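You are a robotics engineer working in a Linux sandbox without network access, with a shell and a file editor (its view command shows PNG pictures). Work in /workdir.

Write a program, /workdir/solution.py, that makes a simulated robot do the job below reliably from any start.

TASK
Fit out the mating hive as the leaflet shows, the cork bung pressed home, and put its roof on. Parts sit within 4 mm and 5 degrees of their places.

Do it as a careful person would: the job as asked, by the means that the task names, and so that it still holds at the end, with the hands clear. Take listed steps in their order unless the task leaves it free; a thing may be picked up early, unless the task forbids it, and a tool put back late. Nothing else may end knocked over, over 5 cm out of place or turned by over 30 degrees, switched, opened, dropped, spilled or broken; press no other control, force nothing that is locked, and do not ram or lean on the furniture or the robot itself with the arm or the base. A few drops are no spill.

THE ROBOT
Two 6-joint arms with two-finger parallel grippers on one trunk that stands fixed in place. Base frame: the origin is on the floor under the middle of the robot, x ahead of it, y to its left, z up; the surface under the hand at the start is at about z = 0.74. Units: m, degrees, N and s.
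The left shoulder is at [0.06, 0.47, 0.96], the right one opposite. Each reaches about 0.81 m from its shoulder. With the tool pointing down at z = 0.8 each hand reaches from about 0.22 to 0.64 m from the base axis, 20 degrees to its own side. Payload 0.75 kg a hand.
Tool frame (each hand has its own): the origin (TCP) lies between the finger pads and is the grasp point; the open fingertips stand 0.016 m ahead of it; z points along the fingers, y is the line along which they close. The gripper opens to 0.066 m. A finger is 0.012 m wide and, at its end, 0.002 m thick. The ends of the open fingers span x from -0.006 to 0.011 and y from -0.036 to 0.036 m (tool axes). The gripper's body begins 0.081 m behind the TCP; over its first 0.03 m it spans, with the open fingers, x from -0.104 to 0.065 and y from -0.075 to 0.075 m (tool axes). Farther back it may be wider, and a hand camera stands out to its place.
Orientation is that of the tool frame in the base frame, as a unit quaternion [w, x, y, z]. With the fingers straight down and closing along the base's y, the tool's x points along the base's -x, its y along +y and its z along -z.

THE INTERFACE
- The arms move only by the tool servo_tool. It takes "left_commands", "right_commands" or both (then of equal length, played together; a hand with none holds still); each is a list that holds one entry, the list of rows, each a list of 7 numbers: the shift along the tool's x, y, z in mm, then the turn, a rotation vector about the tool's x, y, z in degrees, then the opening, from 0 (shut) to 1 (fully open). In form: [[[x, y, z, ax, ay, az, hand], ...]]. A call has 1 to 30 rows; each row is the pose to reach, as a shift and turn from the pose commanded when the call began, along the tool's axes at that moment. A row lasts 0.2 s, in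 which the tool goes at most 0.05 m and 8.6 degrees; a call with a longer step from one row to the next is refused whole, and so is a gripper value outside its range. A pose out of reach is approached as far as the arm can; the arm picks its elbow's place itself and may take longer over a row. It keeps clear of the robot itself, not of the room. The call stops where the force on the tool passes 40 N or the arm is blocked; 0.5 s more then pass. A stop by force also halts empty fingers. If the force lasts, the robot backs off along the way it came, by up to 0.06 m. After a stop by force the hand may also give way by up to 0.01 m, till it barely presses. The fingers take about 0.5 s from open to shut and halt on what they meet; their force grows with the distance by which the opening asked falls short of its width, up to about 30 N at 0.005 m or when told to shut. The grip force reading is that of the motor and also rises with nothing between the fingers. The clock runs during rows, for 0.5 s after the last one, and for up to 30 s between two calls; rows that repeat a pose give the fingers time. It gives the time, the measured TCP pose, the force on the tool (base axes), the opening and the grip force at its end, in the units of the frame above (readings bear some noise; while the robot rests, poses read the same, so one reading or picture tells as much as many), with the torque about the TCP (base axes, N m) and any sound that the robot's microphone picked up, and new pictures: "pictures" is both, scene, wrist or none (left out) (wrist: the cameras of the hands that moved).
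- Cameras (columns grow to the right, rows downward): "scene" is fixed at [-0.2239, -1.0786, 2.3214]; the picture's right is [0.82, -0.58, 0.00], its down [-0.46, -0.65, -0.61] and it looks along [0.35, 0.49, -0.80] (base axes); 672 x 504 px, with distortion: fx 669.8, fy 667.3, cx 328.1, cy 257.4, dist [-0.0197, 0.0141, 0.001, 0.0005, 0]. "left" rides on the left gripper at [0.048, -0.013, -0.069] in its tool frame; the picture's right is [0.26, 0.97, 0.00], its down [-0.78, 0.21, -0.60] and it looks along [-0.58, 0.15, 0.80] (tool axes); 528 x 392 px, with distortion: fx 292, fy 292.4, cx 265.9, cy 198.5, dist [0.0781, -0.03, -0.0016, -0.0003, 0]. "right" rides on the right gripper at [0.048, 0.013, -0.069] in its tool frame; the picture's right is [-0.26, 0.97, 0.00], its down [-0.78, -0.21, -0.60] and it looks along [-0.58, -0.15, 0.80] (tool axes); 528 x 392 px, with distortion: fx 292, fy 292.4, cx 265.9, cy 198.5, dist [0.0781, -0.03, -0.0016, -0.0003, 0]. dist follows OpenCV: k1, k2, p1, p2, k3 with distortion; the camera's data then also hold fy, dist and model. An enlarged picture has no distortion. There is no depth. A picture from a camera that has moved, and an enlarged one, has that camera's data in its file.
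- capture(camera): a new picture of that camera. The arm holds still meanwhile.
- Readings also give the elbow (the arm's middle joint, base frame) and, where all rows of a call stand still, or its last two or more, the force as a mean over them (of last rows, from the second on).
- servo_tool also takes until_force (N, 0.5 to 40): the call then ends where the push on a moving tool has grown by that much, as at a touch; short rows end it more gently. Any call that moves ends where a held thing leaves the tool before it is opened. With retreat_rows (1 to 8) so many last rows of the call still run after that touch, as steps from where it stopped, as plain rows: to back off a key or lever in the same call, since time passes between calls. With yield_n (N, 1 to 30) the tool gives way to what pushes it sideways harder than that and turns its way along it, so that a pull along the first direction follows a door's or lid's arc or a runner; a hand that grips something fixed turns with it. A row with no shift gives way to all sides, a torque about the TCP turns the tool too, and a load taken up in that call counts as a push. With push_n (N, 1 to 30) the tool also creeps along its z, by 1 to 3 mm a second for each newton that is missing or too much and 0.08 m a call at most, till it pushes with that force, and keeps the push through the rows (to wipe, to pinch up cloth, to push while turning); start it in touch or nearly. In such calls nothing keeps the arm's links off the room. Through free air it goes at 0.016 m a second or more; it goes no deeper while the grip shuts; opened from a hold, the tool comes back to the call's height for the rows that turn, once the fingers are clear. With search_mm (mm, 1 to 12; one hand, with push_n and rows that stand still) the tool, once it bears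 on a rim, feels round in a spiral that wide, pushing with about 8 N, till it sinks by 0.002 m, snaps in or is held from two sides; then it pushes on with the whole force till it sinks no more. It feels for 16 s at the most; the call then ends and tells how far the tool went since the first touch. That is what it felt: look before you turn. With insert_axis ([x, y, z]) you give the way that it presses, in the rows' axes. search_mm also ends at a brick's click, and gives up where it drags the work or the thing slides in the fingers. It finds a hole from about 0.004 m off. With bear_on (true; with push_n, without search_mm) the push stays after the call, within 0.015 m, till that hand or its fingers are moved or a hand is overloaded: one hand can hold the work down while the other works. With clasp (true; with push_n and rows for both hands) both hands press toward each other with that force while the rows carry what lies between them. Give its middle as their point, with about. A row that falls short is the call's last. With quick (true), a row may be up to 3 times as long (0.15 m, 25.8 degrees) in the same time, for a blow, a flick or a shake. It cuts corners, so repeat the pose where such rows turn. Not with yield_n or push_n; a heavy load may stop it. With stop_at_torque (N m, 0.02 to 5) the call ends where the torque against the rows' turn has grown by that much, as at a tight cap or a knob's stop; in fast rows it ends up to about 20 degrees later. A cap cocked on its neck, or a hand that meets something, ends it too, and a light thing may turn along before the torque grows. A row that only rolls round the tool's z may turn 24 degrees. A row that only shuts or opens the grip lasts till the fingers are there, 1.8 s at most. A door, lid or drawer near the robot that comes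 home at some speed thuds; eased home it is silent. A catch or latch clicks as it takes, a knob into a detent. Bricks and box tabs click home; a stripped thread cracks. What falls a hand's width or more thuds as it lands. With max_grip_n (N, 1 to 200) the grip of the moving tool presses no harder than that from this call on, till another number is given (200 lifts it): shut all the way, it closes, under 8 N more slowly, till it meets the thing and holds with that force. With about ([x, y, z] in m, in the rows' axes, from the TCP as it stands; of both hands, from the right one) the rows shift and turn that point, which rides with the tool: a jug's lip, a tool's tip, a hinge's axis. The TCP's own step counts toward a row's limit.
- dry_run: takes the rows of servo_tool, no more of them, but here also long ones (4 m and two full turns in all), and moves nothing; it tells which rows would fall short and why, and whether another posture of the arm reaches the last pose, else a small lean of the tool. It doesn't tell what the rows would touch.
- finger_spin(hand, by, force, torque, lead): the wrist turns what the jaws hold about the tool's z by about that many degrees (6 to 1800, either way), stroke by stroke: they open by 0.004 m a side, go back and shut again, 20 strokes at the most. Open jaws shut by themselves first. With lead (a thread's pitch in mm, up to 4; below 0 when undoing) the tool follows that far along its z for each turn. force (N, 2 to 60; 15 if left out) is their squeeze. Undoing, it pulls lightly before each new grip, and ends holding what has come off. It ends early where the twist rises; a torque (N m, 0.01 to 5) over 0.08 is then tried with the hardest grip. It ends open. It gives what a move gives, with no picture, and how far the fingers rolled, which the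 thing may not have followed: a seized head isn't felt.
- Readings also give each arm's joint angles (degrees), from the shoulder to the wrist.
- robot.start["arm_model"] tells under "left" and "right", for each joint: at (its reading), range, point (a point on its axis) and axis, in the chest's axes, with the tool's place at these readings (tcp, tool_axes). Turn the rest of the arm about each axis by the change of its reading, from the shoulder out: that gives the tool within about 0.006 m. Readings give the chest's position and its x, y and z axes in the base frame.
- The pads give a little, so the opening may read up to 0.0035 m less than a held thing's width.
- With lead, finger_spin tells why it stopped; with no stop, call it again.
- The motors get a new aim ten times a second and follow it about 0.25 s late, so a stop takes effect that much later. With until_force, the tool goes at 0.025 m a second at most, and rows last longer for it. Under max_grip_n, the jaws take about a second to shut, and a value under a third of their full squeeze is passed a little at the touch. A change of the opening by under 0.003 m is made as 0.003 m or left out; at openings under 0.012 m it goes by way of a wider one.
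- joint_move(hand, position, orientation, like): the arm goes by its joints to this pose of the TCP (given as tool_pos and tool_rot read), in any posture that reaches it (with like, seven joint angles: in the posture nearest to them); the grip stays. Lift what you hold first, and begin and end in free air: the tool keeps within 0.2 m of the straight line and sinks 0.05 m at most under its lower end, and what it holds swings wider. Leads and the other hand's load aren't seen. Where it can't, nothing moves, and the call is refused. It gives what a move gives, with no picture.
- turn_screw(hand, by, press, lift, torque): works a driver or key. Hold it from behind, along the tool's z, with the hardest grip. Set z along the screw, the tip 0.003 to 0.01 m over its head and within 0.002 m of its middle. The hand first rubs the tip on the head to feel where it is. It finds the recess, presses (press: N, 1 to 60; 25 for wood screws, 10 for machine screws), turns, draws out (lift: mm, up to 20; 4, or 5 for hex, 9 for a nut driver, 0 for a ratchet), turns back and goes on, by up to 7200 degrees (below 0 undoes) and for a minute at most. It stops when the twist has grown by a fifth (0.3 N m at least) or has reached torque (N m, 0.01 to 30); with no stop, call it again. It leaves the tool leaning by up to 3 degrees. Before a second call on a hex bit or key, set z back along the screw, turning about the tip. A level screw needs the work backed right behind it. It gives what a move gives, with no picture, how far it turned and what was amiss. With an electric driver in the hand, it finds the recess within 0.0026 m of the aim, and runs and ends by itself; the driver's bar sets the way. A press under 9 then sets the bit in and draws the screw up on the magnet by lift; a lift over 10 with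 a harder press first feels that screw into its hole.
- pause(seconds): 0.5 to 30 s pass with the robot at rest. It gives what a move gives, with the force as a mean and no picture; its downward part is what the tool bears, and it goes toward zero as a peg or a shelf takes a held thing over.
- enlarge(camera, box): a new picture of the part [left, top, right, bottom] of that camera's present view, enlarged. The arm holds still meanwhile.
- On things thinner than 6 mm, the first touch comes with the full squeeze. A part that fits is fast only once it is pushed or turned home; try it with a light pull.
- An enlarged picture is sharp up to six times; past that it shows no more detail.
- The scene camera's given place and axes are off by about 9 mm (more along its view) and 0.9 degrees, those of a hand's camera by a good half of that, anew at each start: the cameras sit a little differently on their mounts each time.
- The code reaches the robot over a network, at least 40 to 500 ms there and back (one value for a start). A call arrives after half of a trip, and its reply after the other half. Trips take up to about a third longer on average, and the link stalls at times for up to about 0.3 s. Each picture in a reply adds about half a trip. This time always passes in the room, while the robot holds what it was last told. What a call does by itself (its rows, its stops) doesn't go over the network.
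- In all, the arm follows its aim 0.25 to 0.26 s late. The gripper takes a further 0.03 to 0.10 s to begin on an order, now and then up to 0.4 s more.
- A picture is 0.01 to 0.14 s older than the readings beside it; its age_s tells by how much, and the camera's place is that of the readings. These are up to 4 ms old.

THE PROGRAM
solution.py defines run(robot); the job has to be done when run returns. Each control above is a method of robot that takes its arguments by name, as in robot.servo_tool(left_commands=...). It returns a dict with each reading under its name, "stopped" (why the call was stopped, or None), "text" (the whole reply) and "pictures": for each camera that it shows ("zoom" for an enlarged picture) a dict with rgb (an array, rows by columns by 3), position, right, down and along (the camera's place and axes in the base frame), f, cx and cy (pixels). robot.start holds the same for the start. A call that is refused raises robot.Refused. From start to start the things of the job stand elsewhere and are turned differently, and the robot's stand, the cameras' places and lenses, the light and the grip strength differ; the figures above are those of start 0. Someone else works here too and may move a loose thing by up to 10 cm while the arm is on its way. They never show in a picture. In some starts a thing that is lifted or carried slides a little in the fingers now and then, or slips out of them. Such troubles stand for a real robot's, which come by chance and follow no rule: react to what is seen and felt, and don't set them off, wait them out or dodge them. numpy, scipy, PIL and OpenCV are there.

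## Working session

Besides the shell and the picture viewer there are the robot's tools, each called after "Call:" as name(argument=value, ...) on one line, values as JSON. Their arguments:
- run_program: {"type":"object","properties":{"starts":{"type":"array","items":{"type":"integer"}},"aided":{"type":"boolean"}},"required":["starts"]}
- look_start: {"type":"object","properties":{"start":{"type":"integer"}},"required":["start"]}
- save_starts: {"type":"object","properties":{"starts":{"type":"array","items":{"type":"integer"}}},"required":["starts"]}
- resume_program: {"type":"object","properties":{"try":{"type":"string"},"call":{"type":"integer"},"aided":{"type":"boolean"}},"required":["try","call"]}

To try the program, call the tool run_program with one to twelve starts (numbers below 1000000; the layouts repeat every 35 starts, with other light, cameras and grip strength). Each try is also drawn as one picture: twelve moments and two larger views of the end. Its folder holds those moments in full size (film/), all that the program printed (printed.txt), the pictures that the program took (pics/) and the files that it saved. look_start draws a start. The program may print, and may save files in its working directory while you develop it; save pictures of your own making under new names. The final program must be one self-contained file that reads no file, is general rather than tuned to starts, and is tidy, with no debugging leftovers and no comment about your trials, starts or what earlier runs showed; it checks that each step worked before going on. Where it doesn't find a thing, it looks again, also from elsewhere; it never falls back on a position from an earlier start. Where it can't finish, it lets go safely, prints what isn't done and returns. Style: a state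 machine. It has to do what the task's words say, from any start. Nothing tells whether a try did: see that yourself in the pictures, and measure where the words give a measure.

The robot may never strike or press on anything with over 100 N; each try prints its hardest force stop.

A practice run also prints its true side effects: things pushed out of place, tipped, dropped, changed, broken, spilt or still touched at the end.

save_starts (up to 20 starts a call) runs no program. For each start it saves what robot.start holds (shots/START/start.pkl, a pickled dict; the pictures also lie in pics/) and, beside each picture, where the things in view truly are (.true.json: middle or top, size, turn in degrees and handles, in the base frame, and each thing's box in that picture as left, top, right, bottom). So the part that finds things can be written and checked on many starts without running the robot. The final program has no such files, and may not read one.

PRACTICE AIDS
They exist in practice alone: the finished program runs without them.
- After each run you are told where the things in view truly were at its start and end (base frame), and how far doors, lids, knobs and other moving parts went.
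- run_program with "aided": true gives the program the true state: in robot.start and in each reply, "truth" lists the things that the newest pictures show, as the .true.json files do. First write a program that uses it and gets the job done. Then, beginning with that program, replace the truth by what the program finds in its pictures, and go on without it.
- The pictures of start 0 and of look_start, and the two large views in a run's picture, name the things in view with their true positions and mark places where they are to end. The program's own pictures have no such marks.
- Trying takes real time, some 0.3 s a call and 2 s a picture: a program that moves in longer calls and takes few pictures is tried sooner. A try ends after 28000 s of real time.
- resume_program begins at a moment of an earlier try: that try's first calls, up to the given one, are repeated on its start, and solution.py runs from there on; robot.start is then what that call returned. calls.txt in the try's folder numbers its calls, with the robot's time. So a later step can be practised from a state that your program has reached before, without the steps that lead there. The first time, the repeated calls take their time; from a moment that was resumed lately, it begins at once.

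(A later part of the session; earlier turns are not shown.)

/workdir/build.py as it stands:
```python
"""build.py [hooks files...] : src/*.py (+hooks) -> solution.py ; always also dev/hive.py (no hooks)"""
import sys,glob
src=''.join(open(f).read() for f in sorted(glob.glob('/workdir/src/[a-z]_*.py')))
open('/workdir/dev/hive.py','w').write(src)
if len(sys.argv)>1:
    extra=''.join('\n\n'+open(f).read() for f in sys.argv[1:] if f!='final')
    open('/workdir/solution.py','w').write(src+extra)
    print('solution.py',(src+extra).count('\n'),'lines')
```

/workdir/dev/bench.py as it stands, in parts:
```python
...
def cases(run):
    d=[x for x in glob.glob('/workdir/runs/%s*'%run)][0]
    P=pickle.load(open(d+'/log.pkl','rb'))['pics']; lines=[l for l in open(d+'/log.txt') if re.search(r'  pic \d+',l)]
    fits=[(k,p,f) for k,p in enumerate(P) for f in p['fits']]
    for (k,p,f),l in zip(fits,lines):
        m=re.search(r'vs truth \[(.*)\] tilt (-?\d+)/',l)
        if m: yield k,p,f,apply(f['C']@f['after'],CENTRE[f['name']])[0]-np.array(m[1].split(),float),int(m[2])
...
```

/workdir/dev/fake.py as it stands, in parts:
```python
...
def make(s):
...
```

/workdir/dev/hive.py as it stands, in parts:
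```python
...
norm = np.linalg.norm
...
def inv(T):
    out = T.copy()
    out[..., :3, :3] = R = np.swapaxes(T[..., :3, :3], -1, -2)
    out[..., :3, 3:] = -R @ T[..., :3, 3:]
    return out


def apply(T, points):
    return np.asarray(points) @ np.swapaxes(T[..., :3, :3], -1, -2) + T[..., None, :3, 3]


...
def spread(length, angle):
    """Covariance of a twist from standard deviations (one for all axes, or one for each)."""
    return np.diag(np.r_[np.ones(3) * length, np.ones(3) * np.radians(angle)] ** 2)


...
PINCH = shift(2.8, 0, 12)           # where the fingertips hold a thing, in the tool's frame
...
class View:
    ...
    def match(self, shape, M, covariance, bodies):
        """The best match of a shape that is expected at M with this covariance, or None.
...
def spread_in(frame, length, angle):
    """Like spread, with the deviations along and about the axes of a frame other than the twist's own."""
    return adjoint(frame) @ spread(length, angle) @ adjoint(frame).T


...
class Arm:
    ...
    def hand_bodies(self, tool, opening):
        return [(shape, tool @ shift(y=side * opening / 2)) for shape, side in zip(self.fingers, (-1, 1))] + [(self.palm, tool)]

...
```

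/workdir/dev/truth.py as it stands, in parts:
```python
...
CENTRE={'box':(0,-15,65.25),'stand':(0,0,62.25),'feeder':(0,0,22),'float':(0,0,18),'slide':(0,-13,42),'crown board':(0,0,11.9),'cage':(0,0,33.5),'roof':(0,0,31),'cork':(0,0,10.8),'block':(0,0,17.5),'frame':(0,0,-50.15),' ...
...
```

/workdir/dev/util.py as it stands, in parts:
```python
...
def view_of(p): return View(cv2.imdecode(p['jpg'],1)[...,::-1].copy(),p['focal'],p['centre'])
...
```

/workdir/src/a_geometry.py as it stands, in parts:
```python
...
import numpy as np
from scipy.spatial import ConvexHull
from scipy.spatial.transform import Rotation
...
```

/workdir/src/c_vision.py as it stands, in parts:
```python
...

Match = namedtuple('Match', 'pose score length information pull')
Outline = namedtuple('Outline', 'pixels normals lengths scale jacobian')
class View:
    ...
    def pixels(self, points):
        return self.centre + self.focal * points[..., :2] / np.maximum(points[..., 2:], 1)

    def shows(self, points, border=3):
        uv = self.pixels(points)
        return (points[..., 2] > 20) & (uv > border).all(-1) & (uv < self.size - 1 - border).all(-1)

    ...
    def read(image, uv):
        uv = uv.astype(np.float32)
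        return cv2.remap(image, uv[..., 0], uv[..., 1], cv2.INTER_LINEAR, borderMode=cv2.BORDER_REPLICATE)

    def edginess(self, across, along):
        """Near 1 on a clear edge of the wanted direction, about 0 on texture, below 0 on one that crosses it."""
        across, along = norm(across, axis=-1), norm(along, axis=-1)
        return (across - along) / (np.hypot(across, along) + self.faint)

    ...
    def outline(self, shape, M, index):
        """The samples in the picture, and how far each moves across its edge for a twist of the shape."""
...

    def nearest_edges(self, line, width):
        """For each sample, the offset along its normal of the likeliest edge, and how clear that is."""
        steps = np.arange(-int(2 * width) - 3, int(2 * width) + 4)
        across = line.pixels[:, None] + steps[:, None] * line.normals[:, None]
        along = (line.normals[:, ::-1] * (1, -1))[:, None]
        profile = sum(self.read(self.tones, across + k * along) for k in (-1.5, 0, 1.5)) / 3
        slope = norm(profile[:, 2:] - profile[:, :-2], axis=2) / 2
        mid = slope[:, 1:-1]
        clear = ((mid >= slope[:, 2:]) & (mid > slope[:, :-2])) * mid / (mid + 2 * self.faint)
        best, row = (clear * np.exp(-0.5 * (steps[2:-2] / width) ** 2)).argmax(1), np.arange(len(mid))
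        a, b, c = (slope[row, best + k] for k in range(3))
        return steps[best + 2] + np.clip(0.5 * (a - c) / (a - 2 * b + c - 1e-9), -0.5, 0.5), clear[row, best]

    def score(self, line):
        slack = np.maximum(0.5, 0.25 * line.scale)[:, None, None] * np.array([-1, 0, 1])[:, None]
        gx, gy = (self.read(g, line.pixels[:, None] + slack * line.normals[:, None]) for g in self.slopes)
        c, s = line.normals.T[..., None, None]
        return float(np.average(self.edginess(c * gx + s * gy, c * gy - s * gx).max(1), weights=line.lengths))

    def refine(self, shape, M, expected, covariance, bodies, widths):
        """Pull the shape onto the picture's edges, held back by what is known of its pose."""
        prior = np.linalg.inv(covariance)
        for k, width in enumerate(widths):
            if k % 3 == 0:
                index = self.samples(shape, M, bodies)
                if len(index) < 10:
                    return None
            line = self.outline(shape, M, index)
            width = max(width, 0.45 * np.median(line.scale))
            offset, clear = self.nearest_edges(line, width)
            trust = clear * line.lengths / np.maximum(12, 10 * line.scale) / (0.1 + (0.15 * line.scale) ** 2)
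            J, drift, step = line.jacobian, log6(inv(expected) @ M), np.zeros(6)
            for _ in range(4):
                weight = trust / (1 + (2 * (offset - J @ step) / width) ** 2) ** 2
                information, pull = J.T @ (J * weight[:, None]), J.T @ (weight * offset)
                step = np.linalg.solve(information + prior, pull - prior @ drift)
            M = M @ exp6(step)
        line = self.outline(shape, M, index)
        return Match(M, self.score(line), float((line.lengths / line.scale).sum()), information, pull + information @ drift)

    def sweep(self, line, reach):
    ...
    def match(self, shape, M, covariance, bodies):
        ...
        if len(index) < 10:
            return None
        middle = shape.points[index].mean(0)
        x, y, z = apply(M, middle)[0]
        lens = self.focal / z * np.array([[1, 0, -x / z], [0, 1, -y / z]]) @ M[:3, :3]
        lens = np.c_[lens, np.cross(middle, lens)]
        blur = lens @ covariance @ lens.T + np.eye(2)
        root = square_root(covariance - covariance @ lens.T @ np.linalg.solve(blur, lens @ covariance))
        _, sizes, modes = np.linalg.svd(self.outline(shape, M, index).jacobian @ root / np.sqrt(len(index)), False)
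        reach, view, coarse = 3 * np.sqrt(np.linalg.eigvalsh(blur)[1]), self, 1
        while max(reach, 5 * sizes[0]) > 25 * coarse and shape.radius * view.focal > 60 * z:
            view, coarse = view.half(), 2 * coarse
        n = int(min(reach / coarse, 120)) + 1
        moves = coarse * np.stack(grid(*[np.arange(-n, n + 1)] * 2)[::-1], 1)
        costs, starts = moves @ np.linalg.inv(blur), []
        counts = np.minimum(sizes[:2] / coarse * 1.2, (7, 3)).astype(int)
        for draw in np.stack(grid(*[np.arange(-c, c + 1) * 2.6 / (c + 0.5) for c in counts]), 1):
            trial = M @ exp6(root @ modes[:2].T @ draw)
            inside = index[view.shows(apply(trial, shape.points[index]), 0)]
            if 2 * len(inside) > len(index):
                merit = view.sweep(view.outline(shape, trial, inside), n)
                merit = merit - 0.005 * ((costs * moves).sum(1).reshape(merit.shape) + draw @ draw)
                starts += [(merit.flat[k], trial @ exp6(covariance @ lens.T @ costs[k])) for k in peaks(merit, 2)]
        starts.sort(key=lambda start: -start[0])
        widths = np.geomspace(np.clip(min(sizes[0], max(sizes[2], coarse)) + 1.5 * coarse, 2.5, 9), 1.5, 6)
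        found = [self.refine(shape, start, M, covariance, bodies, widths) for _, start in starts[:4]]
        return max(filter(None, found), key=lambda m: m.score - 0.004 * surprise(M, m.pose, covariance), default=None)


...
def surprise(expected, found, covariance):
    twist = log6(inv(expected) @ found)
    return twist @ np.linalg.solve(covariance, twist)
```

```bash
cd /workdir && cat > /tmp/e.py <<'EOF'
import re
s=open('/workdir/src/c_vision.py').read()
s=s.replace("Match = namedtuple('Match', 'pose score length information pull')","Match = namedtuple('Match', 'pose score evidence information pull')")
s=s.replace('''    def nearest_edges(self, line, width):
        """For each sample, the offset along its normal of the likeliest edge, and how clear that is."""
''','''    def nearest_edges(self, line, width, low, high):
        """For each sample, the offset along its normal of the likeliest edge between the bounds, and how clear that is."""
''')
s=s.replace('''        clear = ((mid >= slope[:, 2:]) & (mid > slope[:, :-2])) * mid / (mid + 2 * self.faint)
''','''        clear = ((mid >= slope[:, 2:]) & (mid > slope[:, :-2])) * mid / (mid + 2 * self.faint)
        clear *= (steps[2:-2] > low[:, None]) & (steps[2:-2] < high[:, None])
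''')
s=s.replace('''    def score(self, line):
        slack''','''    def support(self, line):
        """The picture's edginess at each sample."""
        slack''')
s=s.replace('''        return float(np.average(self.edginess(c * gx + s * gy, c * gy - s * gx).max(1), weights=line.lengths))
''','''        return self.edginess(c * gx + s * gy, c * gy - s * gx).max(1)
''')
s=s.replace('''            offset, clear = self.nearest_edges(line, width)
            trust = clear * line.lengths /''','''            lengths, low, high = claims(line)
            offset, clear = self.nearest_edges(line, width, low - 0.3 * width, high + 0.3 * width)
            trust = clear * lengths /''')
s=s.replace('''        return Match(M, self.score(line), float((line.lengths / line.scale).sum()), information, pull + information @ drift)
''','''        lengths, support = claims(line)[0], self.support(line)
        return Match(M, np.average(support, weights=lengths), lengths @ (support - 0.25), information, pull + information @ drift)
''')
s=s.replace('''        _, sizes, modes = np.linalg.svd(self.outline(shape, M, index).jacobian @ root / np.sqrt(len(index)), False)
''','''        line = self.outline(shape, M, index)
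        _, sizes, modes = np.linalg.svd(line.jacobian @ root / np.sqrt(len(index)), False)
''')
s=s.replace('''        return max(filter(None, found), key=lambda m: m.score - 0.004 * surprise(M, m.pose, covariance), default=None)
''','''        found = [m._replace(evidence=m.evidence / claims(line)[0].sum()) for m in found if m]
        return max(found, key=lambda m: m.evidence - 0.004 * surprise(M, m.pose, covariance), default=None)


def claims(line):
    """Edges that run side by side compete for what the picture shows.

    For each sample: its share of its length, and how far its claim reaches to either side."""
    near = cKDTree(line.pixels).query(line.pixels, min(14, len(line.pixels)))[1]
    offsets, normals = line.pixels[near] - line.pixels[:, None], line.normals[:, None]
    across, along = (offsets * normals).sum(2), (offsets * normals[..., ::-1] * (1, -1)).sum(2)
    reach = (line.lengths[near] + line.lengths[:, None]) / 2
    overlap = np.clip(reach - np.abs(along), 0, np.minimum(line.lengths[near], line.lengths[:, None])) / line.lengths[:, None]
    overlap *= np.abs((line.normals[near] * normals).sum(2)) > 0.9
    crowd = (overlap * np.exp(-0.5 * (across / 1.8) ** 2)).sum(1)
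    low, high = (np.where((overlap > 0.25) & (side * across > 1), np.abs(across), 99).min(1) * side / 2 for side in (-1, 1))
    return line.lengths / np.maximum(crowd, 1), low, high
''')
open('/workdir/src/c_vision.py','w').write(s)
s=open('/workdir/src/a_geometry.py').read()
s=s.replace("import ConvexHull","import ConvexHull, cKDTree")
open('/workdir/src/a_geometry.py','w').write(s)
EOF
python3 /tmp/e.py && python3 build.py && cd dev && python3 bench.py 011_start8 > /tmp/b1.txt; grep -c . /tmp/b1.txt; tail -24 /tmp/b1.txt; head -50 /tmp/b1.txt
```

```text
69
('roof', 'rest') 1 pos rms 1.2 tilt rms 0.1 score 0.75 min 0.75
('feeder', 'rest') 3 pos rms 3.9 tilt rms 0.5 score 0.63 min 0.56
('feeder', 'own') 4 pos rms 1.3 tilt rms 0.5 score 0.65 min 0.64
('box', 'rest') 82 pos rms 1.7 tilt rms 0.8 score 0.66 min 0.27
('feeder', 'held') 2 pos rms 1.4 tilt rms 0.6 score 0.62 min 0.61
('float', 'rest') 6 pos rms 1.5 tilt rms 0.7 score 0.64 min 0.57
('float', 'own') 6 pos rms 2.0 tilt rms 0.6 score 0.60 min 0.54
('float', 'held') 2 pos rms 1.0 tilt rms 0.6 score 0.53 min 0.52
('stand', 'rest') 90 pos rms 2.1 tilt rms 0.3 score 0.58 min 0.46
('excluder', 'rest') 4 pos rms 6.3 tilt rms 2.6 score 0.70 min 0.66
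('excluder', 'own') 9 pos rms 5.9 tilt rms 5.0 score 0.71 min 0.64
('excluder', 'held') 9 pos rms 2.6 tilt rms 2.0 score 0.60 min 0.55
('frame', 'rest') 60 pos rms 3.3 tilt rms 2.0 score 0.73 min 0.60
('frame', 'own') 56 pos rms 3.3 tilt rms 2.3 score 0.72 min 0.63
('frame', 'held') 42 pos rms 2.5 tilt rms 0.6 score 0.64 min 0.59
('slide', 'rest') 3 pos rms 2.0 tilt rms 0.8 score 0.69 min 0.66
('slide', 'own') 3 pos rms 2.5 tilt rms 0.6 score 0.70 min 0.65
('slide', 'held') 1 pos rms 0.7 tilt rms 0.2 score 0.73 min 0.73
('crown board', 'own') 5 pos rms 2.7 tilt rms 0.3 score 0.71 min 0.69
('crown board', 'held') 2 pos rms 2.6 tilt rms 1.3 score 0.70 min 0.66
('cork', 'rest') 2 pos rms 1.4 tilt rms 0.3 score 0.53 min 0.51
('cork', 'own') 6 pos rms 1.4 tilt rms 3.4 score 0.53 min 0.51
('cork', 'held') 5 pos rms 1.2 tilt rms 0.4 score 0.59 min 0.58
time 67.07765674591064
6 feeder  [-0.9  -0.14  6.2 ] tilt 0.7 0.56
30 excluder  [-1.27  0.59 -4.34] tilt 0.5 0.75
31 excluder own [-4.41 -2.79 -6.56] tilt 1.8 0.81
32 excluder  [ 1.79 -3.12 -4.73] tilt 5.1 0.65
33 excluder  [ 2.64  1.73 -2.67] tilt 2.9 0.63
36 excluder own [-0.32 -7.    3.31] tilt 6.5 0.71
38 excluder own [ 0.43 -6.6   2.46] tilt 8.0 0.70
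40 excluder own [-0.99 -6.77  0.25] tilt 7.6 0.75
44 excluder own [-0.18 -7.57  1.59] tilt 6.7 0.73
49 excluder  [ 0.77 -4.98  8.95] tilt 4.9 0.66
50 excluder  [-2.19 -4.45 -2.09] tilt 1.4 0.66
53 frame own [ 1.32 -2.38 -1.41] tilt 4.9 0.75
54 frame  [0.66 1.93 4.99] tilt 1.1 0.64
56 frame own [-0.16  4.24  7.07] tilt 1.5 0.74
64 frame own [1.31 0.37 2.37] tilt -3.5 0.67
69 frame  [-0.28 -2.24 -1.33] tilt 3.6 0.69
73 frame own [3.44 1.2  1.36] tilt 3.6 0.72
75 frame own [4.34 0.77 2.96] tilt 6.6 0.64
77 frame own [4.97 1.22 3.07] tilt 5.7 0.63
79 frame own [4.54 1.01 2.35] tilt 4.7 0.66
93 frame  [ 0.18 -1.26 -0.99] tilt 3.1 0.76
94 frame  [ 0.21 -0.47 -1.06] tilt 3.1 0.77
95 frame own [ 1.43 -0.84  0.69] tilt 3.7 0.71
103 frame  [-1.44  3.84 -0.84] tilt 1.0 0.64
135 frame own [2.48 2.63 4.87] tilt 2.3 0.70
146 frame own [1.59 0.83 3.86] tilt 2.5 0.72
147 frame  [-1.3   3.91 -0.02] tilt 0.5 0.65
163 frame  [-1.69 -1.38 -3.09] tilt 3.0 0.73
166 frame own [0.48 2.75 3.4 ] tilt 1.0 0.71
171 frame  [-0.44 -0.2  -1.1 ] tilt 3.5 0.75
181 frame  [-1.67 -1.2  -2.81] tilt 3.7 0.75
182 frame own [-1.23 -2.   -1.28] tilt 4.4 0.74
195 frame own [1.93 3.27 2.86] tilt 2.3 0.72
204 frame own [0.72 9.17 3.13] tilt 8.9 0.74
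207 frame  [1.73 6.68 5.99] tilt 6.5 0.64
208 frame  [-6.49 12.01 -5.03] tilt 3.0 0.82
221 crown board  [-3.67  1.74 -0.22] tilt 0.3 0.74
222 crown board own [-4.05  2.11 -0.8 ] tilt -0.6 0.69
228 box  [-2.46  1.47 -4.02] tilt 1.1 0.76
234 box  [-1.02 -3.86 -2.6 ] tilt 0.2 0.61
235 box  [-2.54  2.63  1.66] tilt 5.7 0.79
236 box  [-0.83 -5.67 -1.19] tilt 1.4 0.67
238 box  [-1.23 -7.06 -2.86] tilt 0.6 0.60
239 cork own [-1.19  0.79  0.71] tilt 8.4 0.51
('crown board', 'rest') 7 pos rms 2.9 tilt rms 0.2 score 0.74 min 0.69
('roof', 'rest') 1 pos rms 1.2 tilt rms 0.1 score 0.75 min 0.75
('feeder', 'rest') 3 pos rms 3.9 tilt rms 0.5 score 0.63 min 0.56
('feeder', 'own') 4 pos rms 1.3 tilt rms 0.5 score 0.65 min 0.64
('box', 'rest') 82 pos rms 1.7 tilt rms 0.8 score 0.66 min 0.27
('feeder', 'held') 2 pos rms 1.4 tilt rms 0.6 score 0.62 min 0.61
```

```bash
cd /workdir/dev && cat > bench2.py <<'EOF'
from bench import *
import fake
cell=fake.make(8); K={t.name:t.shape for t in cell.things}
for k,p,f,centre,tilt in cases(sys.argv[1]):
    if f['camera']=='scene' or f['name']=='stand' or (k>110 and k<212): continue
    view=view_of(p); back=inv(f['C']); bodies=[(K[n],back@T) for n,T in f['others']]; held=None
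    for arm,(q,op,tool) in zip(cell.arms,f['arms']):
        b=arm.hand_bodies(tool,op); bodies+=[(s,back@T) for s,T in (b[:2] if arm.side==f['camera'] else b)]
        if op<45 and norm(tool[:3,3]-centre)<70 and f['name']!='box': held=tool
    M=f['before']
    slip=spread_in(inv(f['C']@M)@held@PINCH,5*np.array([1,.15,1]),5*np.array([.3,1.5,.3])) if held is not None else spread((5,5,1),(1,1,5))
    d=f['doubt']+spread(.3,.2)
    near,far=(view.match(K[f['name']],M,c,bodies) for c in (d,d+slip))
    if near is None or far is None: continue
    err=lambda m:'%.2f %.2f s%.0f e%.1f t%.1f'%(m.score,m.evidence,surprise(M,m.pose,d),norm(apply(f['C']@m.pose,CENTRE[f['name']])[0]-centre-(1.1,.5,0)),np.degrees(np.arccos(min(1,(f['C']@m.pose)[2,2])))-tilt)
    if far.evidence-near.evidence>.04 or near.score<.5: print(k,f['name'],f['camera'],'held' if held is not None else '','| near',err(near),'| far',err(far))
EOF
python3 bench2.py 011_start8; sed -n '/RELEASED slide/,$p' ../runs/011_start8/log.txt | grep -v "settle\|swing" | cut -c1-170 | head -70
```

```text
20 float right  | near 0.52 0.27 s1 e3.5 t0.3 | far 0.56 0.33 s14 e0.7 t0.2
21 float left  | near 0.12 -0.13 s0 e3.8 t0.2 | far 0.68 0.45 s89 e4.8 t0.3
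31 excluder left held | near 0.78 0.54 s1 e4.3 t1.1 | far 0.76 0.61 s10 e8.8 t4.2
41 excluder left held | near 0.44 0.19 s5 e5.8 t-6.7 | far 0.42 0.19 s51 e8.7 t-5.6
45 box left  | near 0.38 0.13 s25 e5.9 t0.1 | far 0.57 0.35 s292 e0.6 t0.1
45 excluder left held | near 0.46 0.22 s17 e6.3 t-6.6 | far 0.44 0.21 s343 e8.9 t-2.9
55 frame right held | near 0.60 0.36 s4 e2.6 t-1.9 | far 0.70 0.45 s31 e3.9 t-0.2
63 frame left held | near 0.35 0.10 s2 e3.1 t-4.7 | far 0.68 0.36 s369 e1.1 t-0.1
65 frame left held | near 0.36 0.11 s1 e8.5 t-3.6 | far 0.73 0.40 s199 e1.6 t0.6
66 frame right held | near 0.64 0.42 s4 e2.8 t0.9 | far 0.78 0.48 s575 e5.1 t-3.4
67 frame left held | near 0.38 0.14 s4 e8.2 t-4.3 | far 0.71 0.42 s212 e1.7 t0.2
85 frame left  | near 0.75 0.42 s6 e2.3 t2.2 | far 0.71 0.54 s50 e2.4 t0.3
96 frame right held | near 0.47 0.22 s9 e1.7 t-1.2 | far 0.65 0.38 s171 e3.5 t0.9
104 frame left  | near 0.83 0.56 s5 e1.5 t2.4 | far 0.75 0.68 s68 e2.9 t0.1
105 frame left  | near 0.77 0.55 s3 e1.5 t2.3 | far 0.76 0.67 s125 e2.9 t0.2
107 frame right held | near 0.60 0.34 s18 e1.9 t-1.1 | far 0.65 0.38 s79 e3.4 t0.3
223 crown board right held | near 0.34 0.10 s10 e4.9 t0.9 | far 0.73 0.45 s109 e1.9 t0.5
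224 crown board left held | near 0.63 0.38 s7 e3.3 t-0.1 | far 0.70 0.46 s16 e2.1 t-0.2
240 box left  | near 0.31 0.06 s0 e0.8 t0.1 | far 0.43 0.18 s371 e8.4 t0.6
 844 1495.1 RELEASED slide off [-1.3 -1.3  1.4  0.5  0.4 -0.2] 
 844 1495.1 PLAN crown board 10.5 L0>(410,420) L45>box 
 844 1495.1 == reach crown board
 847 1506.7   pic 216 left crown board True 0.76/1 0.76/0 len 579 moved [-0.5  0.2 -0.4 -0.   0.   0.1] vs truth [-0.5  1.1 -0.1] tilt 0/0
 847 1506.7 == grasp crown board
 849 1509.1   pic 217 left crown board True 0.76/0 0.77/0 len 446 moved [ 0.1 -0.  -0.1 -0.   0.   0. ] vs truth [-0.5  1.1 -0.1] tilt 0/0
 854 1517.3     jaws left 0 -> 15.2 force 31.6 
 857 1521.2   pic 218 left crown board True 0.73/0 0.73/0 len 342 moved [ 0.3  0.   0.4 -0.  -0.  -0. ] vs truth [-0.7  1.5  0.5] tilt 0/0
 857 1521.2   in hand [-0.  -0.2 -0.4  0.   0.   0. ] 
 857 1521.2 PLAN crown board 10.6 L0>(410,420) L45>box 
 857 1521.2 == carry crown board
 858 1528.8 == insert crown board
 863 1536.6   lower -1.5 True at [ 0.8  1.4 -0.6  0.1 -0.2  0.1] 
 863 1536.6 == release crown board
 864 1538.0     jaws left 20 -> 19.1 force 0.0 
 867 1543.2     jaws left 66 -> 66.0 force 0.0 
 868 1543.2   pic 219 left crown board True 0.74/3 0.74/1 len 571 moved [ 2.5  2.  -0.4 -0.1  0.   0.2] vs truth [-2.4  2.2 -0.1] tilt 0/0
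 868 1543.2 RELEASED crown board off [ 1.5  1.  -0.  -0.   0.   0.3] 
 868 1543.2 PLAN crown board 4.6 L45>box 
 868 1543.2 == reach crown board
 870 1548.4   pic 220 left crown board True 0.75/4 0.75/3 len 595 moved [-1.   0.8 -1.1  0.1  0.2  0.1] vs truth [-2.4  2.4 -0.1] tilt 0/0
 870 1548.4 == grasp crown board
 872 1550.9   pic 221 left crown board True 0.75/1 0.75/1 len 452 moved [-0.1 -0.1 -0.4  0.1  0.   0. ] vs truth [-2.4  2.3 -0.1] tilt 0/0
 876 1557.8     jaws left 0 -> 43.2 force 30.8 
 879 1561.5   pic 222 left crown board True 0.71/1 0.71/0 len 387 moved [-1.2 -0.1 -0.5  0.2  0.   0.1] vs truth [-2.9  2.6 -0.8] tilt 1/0
 879 1561.5   in hand [-1.2  0.1 -0.5  0.2 -0.   0. ] 
 879 1561.5 PLAN crown board 0.3 L45>box 
 879 1561.5 == carry crown board
 883 1579.9 == insert crown board
 886 1582.9   pic 223 right box True 0.78/9 0.77/4 len 1228 moved [-0.5 -0.7  0.7 -0.2 -0.2 -0. ] vs truth [0.6 0.6 0.4] tilt 0/0
 886 1582.9   pic 223 right crown board True 0.42/11 0.76/2 len 1055 moved [ 2.8 -0.1 -7.5 -0.3 -0.7 -0.1] vs truth [ 0.8 -0.2 -1.7] tilt 0/1
 887 1582.9   pic 224 left box None len 184 moved [0. 0. 0. 0. 0. 0.] vs truth [0.6 0.6 0.4] tilt 0/0
 887 1582.9   pic 224 left crown board True 0.72/15 0.72/0 len 399 moved [-2.1  0.1  1.1  0.1 -0.2  0.2] vs truth [ 0.1 -0.1 -1.9] tilt 1/1
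 893 1592.2   pic 225 right box True 0.75/11 0.73/7 len 1131 moved [-0.4  0.1  0.5  0.1 -0.1 -0.1] vs truth [0.6 0.7 0.4] tilt 0/0
 893 1592.2   pic 225 right crown board True 0.76/5 0.76/0 len 1159 moved [ 0.4  0.5 -0.4 -0.   0.  -0. ] vs truth [ 0.8  0.3 -2.1] tilt 0/0
 894 1592.2   pic 226 left box None len 48 moved [0. 0. 0. 0. 0. 0.] vs truth [0.5 0.7 0.4] tilt 0/0
 894 1592.2   pic 226 left crown board True 0.72/1 0.71/0 len 399 moved [-0.1  0.   0.1  0.  -0.   0. ] vs truth [ 0.4 -0.2 -2. ] tilt 0/0
 895 1595.8   lower -1.0 True at [ 0.3 -0.1  1.3 -0.  -0.4 -0.1] 
 895 1595.8 == release crown board
 896 1597.0     jaws left 47 -> 47.2 force 0.1 
 899 1602.2     jaws left 66 -> 66.0 force 0.0 
 900 1602.2   pic 227 left box True 0.72/4 0.73/8 len 711 moved [ 0.4 -0.1 -0.8 -0.  -0.  -0. ] vs truth [0.5 0.7 0.4] tilt 0/0
 900 1602.2   pic 227 left crown board True 0.81/11 0.81/1 len 667 moved [-0.7 -0.6  2.6  0.   1.6  0.1] vs truth [-0.2  0.6 -1. ] tilt 2/2
 901 1602.2   pic 228 right box True 0.69/7 0.68/8 len 1240 moved [ 0.2  0.2 -0.8  0.  -0.1 -0.1] vs truth [0.5 0.7 0.4] tilt 0/0
 901 1602.2   pic 228 right crown board True 0.78/7 0.78/0 len 1138 moved [ 0.6  0.2 -0.4 -0.1  0.2 -0.1] vs truth [-0.1  0.1 -1.3] tilt 2/2
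 901 1602.2 RELEASED crown board off [-0.3 -0.5  2.1 -0.1  1.8  0. ] 
 901 1602.2 PLAN cork 0.0 R0>box 
 901 1602.2 == reach cork
 904 1615.6   pic 229 right cork True 0.58/0 0.58/0 len 243 moved [ 1.2  0.5  0.   0.   0.  -0.1] vs truth [-0.2  1.1 -0.2] tilt 0/0
 904 1615.6 == grasp cork
 906 1618.1   pic 230 right cork True 0.52/0 0.52/0 len 243 moved [-0.2  0.  -0.1  0.  -0.  -0. ] vs truth [-0.2  1.  -0.2] tilt 0/0
 912 1627.7     jaws right 0 -> 28.4 force 30.8 
 915 1631.5   pic 231 right cork True 0.58/3 0.57/0 len 207 moved [ 0.2 -2.5  0.5  0.  -0.2  0. ] vs truth [-0.1  1.4 -1.2] tilt 0/0
 915 1631.5   in hand [ 2.4 -0.1 -0.5  0.2 -0.  -0. ] 
 915 1631.5 PLAN cork 0.2 R0>box 
 915 1631.5 == carry cork
 919 1656.3 == insert cork
 922 1659.3   pic 232 left box True 0.80/2 0.79/1 len 371 moved [-0.7 -0.8 -0.4 -0.1  0.1  0. ] vs truth [0.5 0.6 0.3] tilt 0/0
 922 1659.3   pic 232 left cork True 0.62/1 0.62/0 len 177 moved [ 0.1  0.1  0.7 -0.1  0.  -0. ] vs truth [ 0.7  1.3 -0.3] tilt 0/0
 923 1659.3   pic 233 right box True 0.78/4 0.81/0 len 359 moved [ 0.7 -0.4  0.2 -0.1 -0.  -0. ] vs truth [0.5 0.6 0.3] tilt 0/0
 923 1659.3   pic 233 right cork True 0.56/0 0.56/0 len 207 moved [-0.   0.  -0.1  0.  -0.   0. ] vs truth [-0.   0.9 -0. ] tilt 0/0
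 930 1671.3   lower -1.0 False at [-0.7 -0.5  4.2 -0.2  0.2 -0.1] 
 932 1672.7   pic 234 left box True 0.81/1 0.68/1 len 355 moved [ 0.1 -0.1  0.  -0.  -0.   0. ] vs truth [0.5 0.6 0.3] tilt 0/0
 932 1672.7   pic 234 left cork True 0.62/1 0.62/0 len 173 moved [-0.1  0.2  1.2 -0.   0.  -0. ] vs truth [ 0.8  0.3 -0.2] tilt 0/0
 933 1672.7   pic 235 right box True 0.81/1 0.82/0 len 359 moved [ 0.2 -0.2 -0.  -0.  -0.  -0. ] vs truth [0.5 0.5 0.3] tilt 0/0
 933 1672.7   pic 235 right cork True 0.56/2 0.56/0 len 207 moved [-0.1 -1.   0.1 -0.1 -0.1 -0. ] vs truth [ 0.1  0.9 -0. ] tilt 0/0
 938 1682.0   lower -1.0 False at [-0.   1.   4.7  0.   0.1 -0.1] 
 941 1684.9   pic 236 left box True 0.78/1 0.73/3 len 366 moved [ 0.2 -0.   0.1 -0.  -0.  -0. ] vs truth [0.5 0.5 0.3] tilt 0/0
 941 1684.9   pic 236 left cork True 0.60/0 0.61/0 len 173 moved [ 0.1 -0.1  0.2 -0.   0.1  0. ] vs truth [ 0.5  0.6 -0.5] tilt 1/0
 942 1684.9   pic 237 right box True 0.81/1 0.81/0 len 359 moved [-0.  -0.2 -0.1 -0.   0.  -0. ] vs truth [0.4 0.5 0.3] tilt 0/0
```

```bash
cd /workdir && cat dev/study1.py show2.py && python3 show2.py | cut -c1-260
```

```text
from fake import *
for s in map(int,sys.argv[1:]):
    cell=make(s); P=Planner(cell); out=[]; t=time.time()
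    for thing,(name,local) in zip(cell.parts,STEPS):
        goal=Site(cell.box,local,thing.kind.gates)
        c,legs=P.plan(thing,[goal]); out.append('%s %.1f %s'%(name[:4],c,show(legs))); thing.rest(goal,1)
    print(s,'%.0fs'%(time.time()-t),' | '.join(out),flush=True)
import json,sys,glob,pickle,numpy as np
names=['hive box','frame stand','syrup feeder','feeder float','entrance slide','crown board','queen cage','hive roof','cork bung','slotted block']
D={}
for s in range(35):
    try: 
        th={}
        for c in ['scene','left','right']:
            for t in json.load(open(f'shots/{s}/pics/000_{c}.true.json'))['things']:
                th[(t['name'],tuple(t['centre']))]=t
        D[s]=list(th.values())
    except: continue
print(set(t['name'] for s in D for t in D[s]))
for n in names:
    print(n)
    print('  '+' | '.join('%d: %.2f %.2f %.3f y%d t%d'%(s,*t['centre'],t['yaw'],t['tilt']) for s in D for t in D[s] if t['name']==n))
for s in D:
    p=pickle.load(open(f'shots/{s}/start.pkl','rb'))
    c=p['pictures']['scene']
    print(s,p['left_tool_pos'],p['right_tool_pos'],p['chest position'],c['position'],c['f'], c['rgb'].shape, p['pictures']['left']['f'], p['arm_model']['left']['point'][1])
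print(p['pictures']['left'].keys())
{'hive box', 'slotted block', 'hive roof', 'cork bung', 'entrance slide', 'feeder float', 'crown board', 'comb frame', 'queen cage', 'syrup feeder', 'frame stand', 'queen excluder'}
hive box
  0: 0.40 -0.10 0.805 y3 t0 | 1: 0.55 -0.15 0.805 y175 t0 | 2: 0.51 -0.16 0.805 y-88 t0 | 3: 0.48 -0.02 0.805 y-88 t0 | 4: 0.42 -0.10 0.805 y0 t0 | 5: 0.42 -0.17 0.805 y-90 t0 | 6: 0.45 -0.17 0.805 y-90 t0 | 7: 0.62 -0.29 0.805 y65 t0 | 8: 0.48 -0.06 0.805 y-9
frame stand
  0: 0.37 0.13 0.802 y-85 t0 | 1: 0.47 0.09 0.802 y-113 t0 | 2: 0.42 0.08 0.802 y-85 t0 | 3: 0.48 0.22 0.802 y-92 t0 | 4: 0.45 0.16 0.802 y-74 t0 | 5: 0.50 0.09 0.802 y-82 t0 | 6: 0.47 0.08 0.802 y-80 t0 | 7: 0.49 -0.00 0.802 y-67 t0 | 8: 0.49 0.19 0.802 y-90 
syrup feeder
  0: 0.31 -0.28 0.762 y10 t0 | 1: 0.35 -0.18 0.762 y-180 t0 | 2: 0.34 -0.34 0.762 y152 t0 | 3: 0.32 -0.12 0.762 y-176 t0 | 4: 0.58 -0.04 0.762 y-179 t0 | 5: 0.37 -0.34 0.762 y-116 t0 | 6: 0.43 -0.71 0.762 y-64 t0 | 7: 0.39 -0.47 0.762 y55 t0 | 8: 0.32 -0.25 0.
feeder float
  0: 0.30 -0.39 0.758 y133 t0 | 0: 0.41 -0.24 0.758 y-104 t0 | 1: 0.45 -0.61 0.758 y-138 t0 | 1: 0.47 -0.36 0.758 y-96 t0 | 2: 0.44 -0.36 0.758 y-83 t0 | 2: 0.43 -0.45 0.758 y58 t0 | 3: 0.47 -0.23 0.758 y-99 t0 | 3: 0.37 -0.29 0.758 y-109 t0 | 4: 0.39 -0.24 0.
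entrance slide
  0: 0.40 -0.65 0.744 y-79 t71 | 1: 0.35 -0.37 0.744 y168 t71 | 2: 0.64 -0.32 0.744 y31 t71 | 3: 0.41 -0.36 0.765 y5 t41 | 4: 0.32 -0.35 0.744 y-118 t71 | 5: 0.63 -0.33 0.744 y-150 t71 | 6: 0.36 -0.39 0.744 y142 t71 | 7: 0.32 -0.66 0.744 y-158 t71 | 8: 0.32 -0
crown board
  0: 0.41 0.38 0.752 y-83 t0 | 1: 0.52 0.40 0.752 y60 t0 | 2: 0.44 0.31 0.752 y-159 t0 | 3: 0.45 0.44 0.752 y-10 t0 | 4: 0.49 0.46 0.752 y95 t0 | 5: 0.55 0.33 0.752 y160 t0 | 6: 0.56 0.37 0.752 y-116 t0 | 7: 0.51 0.30 0.752 y-7 t0 | 8: 0.38 0.38 0.752 y3 t0 | 
queen cage
  0: 0.35 -0.43 0.749 y4 t85 | 1: 0.53 -0.50 0.773 y161 t0 | 2: 0.38 -0.24 0.773 y-39 t0 | 3: 0.64 -0.10 0.773 y44 t0 | 4: 0.33 -0.23 0.773 y-42 t0 | 5: 0.38 -0.46 0.773 y-64 t0 | 6: 0.29 -0.24 0.773 y104 t0 | 7: 0.41 -0.56 0.749 y6 t85 | 8: 0.46 -0.51 0.773 y
hive roof
  0: 0.57 -0.44 0.771 y-70 t0 | 1: 0.65 -0.44 0.771 y-86 t0 | 2: 0.61 -0.55 0.771 y81 t0 | 3: 0.62 -0.45 0.771 y-116 t0 | 4: 0.63 -0.41 0.771 y81 t0 | 5: 0.61 -0.60 0.771 y95 t0 | 6: 0.57 -0.47 0.771 y78 t0 | 7: 0.62 -0.67 0.771 y166 t0 | 8: 0.58 -0.35 0.771 y
cork bung
  0: 0.59 -0.07 0.751 y36 t0 | 1: 0.34 0.02 0.751 y8 t0 | 2: 0.36 -0.11 0.751 y-40 t0 | 3: 0.58 -0.21 0.751 y-44 t0 | 4: 0.68 -0.17 0.751 y99 t0 | 6: 0.28 -0.33 0.751 y-49 t0 | 7: 0.38 -0.16 0.751 y-89 t0 | 8: 0.35 -0.04 0.751 y79 t0 | 9: 0.54 -0.32 0.751 y37 
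slotted block
  3: 0.37 -0.40 0.757 y-87 t0 | 4: 0.41 -0.46 0.757 y-90 t0 | 5: 0.35 -0.56 0.757 y-90 t0 | 8: 0.33 -0.47 0.757 y-92 t0 | 9: 0.41 -0.56 0.757 y-90 t0 | 11: 0.41 -0.46 0.757 y-90 t0 | 12: 0.41 -0.41 0.757 y-90 t0 | 17: 0.34 -0.40 0.757 y-91 t0 | 19: 0.41 -0.41 
0 [0.3288, 0.1324, 0.9935] [0.3028, -0.1838, 1.074] [-0.0002, -0.0, 0.96] [-0.2239 -1.0786  2.3214] 669.8 (504, 672, 3) 292.0 [0.06, 0.47, 0.0]
1 [0.2754, 0.0907, 1.0649] [0.3115, -0.1688, 1.0542] [0.0002, 0.0001, 0.9598] [ 0.1197 -0.9541  1.4733] 539.8 (504, 672, 3) 292.0 [0.06, 0.47, 0.0]
2 [0.3494, 0.0592, 0.991] [0.3348, -0.2509, 1.0796] [-0.0002, -0.0, 0.9601] [0.0252 0.2947 1.7678] 550.9 (504, 672, 3) 292.0 [0.06, 0.47, 0.0]
3 [0.332, 0.1241, 0.9925] [0.3349, -0.1152, 0.9932] [0.0001, -0.0, 0.9601] [-0.3329 -0.8414  1.7392] 635.2 (504, 672, 3) 292.0 [0.06, 0.47, 0.0]
4 [0.3252, 0.1415, 1.0601] [0.3339, -0.1178, 1.0265] [0.0001, 0.0, 0.96] [ 0.4486 -0.8629  1.5337] 477.1 (504, 672, 3) 292.0 [0.06, 0.47, 0.0]
5 [0.3513, 0.0396, 0.9914] [0.3832, -0.2752, 1.0514] [-0.0, -0.0001, 0.9601] [-0.088   0.543   2.1257] 607.9 (504, 672, 3) 292.0 [0.06, 0.47, 0.0]
6 [0.2812, 0.0696, 1.052] [0.2968, -0.1934, 1.1215] [0.0001, -0.0, 0.9599] [ 0.0144 -1.2805  1.7131] 644.4 (504, 672, 3) 292.0 [0.06, 0.47, 0.0]
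7 [0.3484, 0.0645, 0.9932] [0.3513, -0.2264, 1.0533] [0.0001, 0.0, 0.96] [ 0.2011 -1.0999  1.4675] 468.6 (504, 672, 3) 292.0 [0.06, 0.47, 0.0]
8 [0.3332, 0.1203, 1.0225] [0.3755, -0.1844, 1.0137] [0.0001, -0.0, 0.9601] [0.0096 0.2557 2.2098] 669.8 (504, 672, 3) 292.0 [0.06, 0.47, 0.0]
9 [0.2848, 0.0544, 1.062] [0.3993, -0.2323, 1.0209] [-0.0001, -0.0001, 0.96] [ 0.2462 -0.979   1.5014] 464.2 (504, 672, 3) 292.0 [0.06, 0.47, 0.0]
10 [0.2716, 0.1023, 1.0679] [0.2709, -0.1027, 1.0734] [0.0001, 0.0, 0.96] [-0.4146  0.9675  2.2845] 669.8 (504, 672, 3) 292.0 [0.06, 0.47, 0.0]
11 [0.3176, 0.1581, 1.0499] [0.3232, -0.1443, 1.0206] [0.0002, 0.0001, 0.9599] [ 0.3544 -1.0295  1.4581] 538.6 (504, 672, 3) 292.0 [0.06, 0.47, 0.0]
12 [0.3257, 0.1393, 1.0142] [0.3309, -0.1256, 1.0131] [0.0001, 0.0001, 0.9601] [ 0.309  -0.8578  1.4998] 521.5 (504, 672, 3) 292.0 [0.06, 0.47, 0.0]
13 [0.3404, 0.243, 1.0614] [0.2765, -0.0867, 1.0785] [-0.0001, 0.0001, 0.9599] [-0.3578 -0.7563  1.8245] 669.8 (504, 672, 3) 292.0 [0.06, 0.47, 0.0]
14 [0.3419, 0.0936, 0.9928] [0.2929, -0.1992, 1.1031] [-0.0001, -0.0001, 0.96] [ 0.1975 -0.877   1.5522] 462.4 (504, 672, 3) 292.0 [0.06, 0.47, 0.0]
15 [0.328, 0.1342, 1.0539] [0.2602, -0.1268, 1.0811] [0.0001, 0.0002, 0.9602] [ 0.403  -0.9461  1.4973] 510.2 (504, 672, 3) 292.0 [0.06, 0.47, 0.0]
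16 [0.3418, 0.0912, 0.9942] [0.3169, -0.1577, 1.0478] [0.0, -0.0001, 0.96] [ 0.2914 -1.0027  1.5317] 563.7 (504, 672, 3) 292.0 [0.06, 0.47, 0.0]
17 [0.3018, 0.1863, 1.1154] [0.3383, -0.1029, 1.0443] [0.0, 0.0001, 0.96] [-0.4434 -1.0922  2.0312] 669.8 (504, 672, 3) 292.0 [0.06, 0.47, 0.0]
18 [0.3411, 0.0949, 1.0264] [0.2805, -0.2172, 1.124] [0.0, 0.0, 0.9601] [ 0.175  -0.7737  1.8091] 457.5 (504, 672, 3) 292.0 [0.06, 0.47, 0.0]
19 [0.3305, 0.7125, 1.0187] [0.3741, -0.1867, 0.9943] [-0.0001, 0.0001, 0.9599] [ 0.3298 -0.6183  1.8527] 351.4 (504, 672, 3) 292.0 [0.06, 0.47, 0.0]
dict_keys(['position', 'right', 'down', 'along', 'f', 'cx', 'cy', 'fy', 'dist', 'model', 'age_s', 'rgb'])
```

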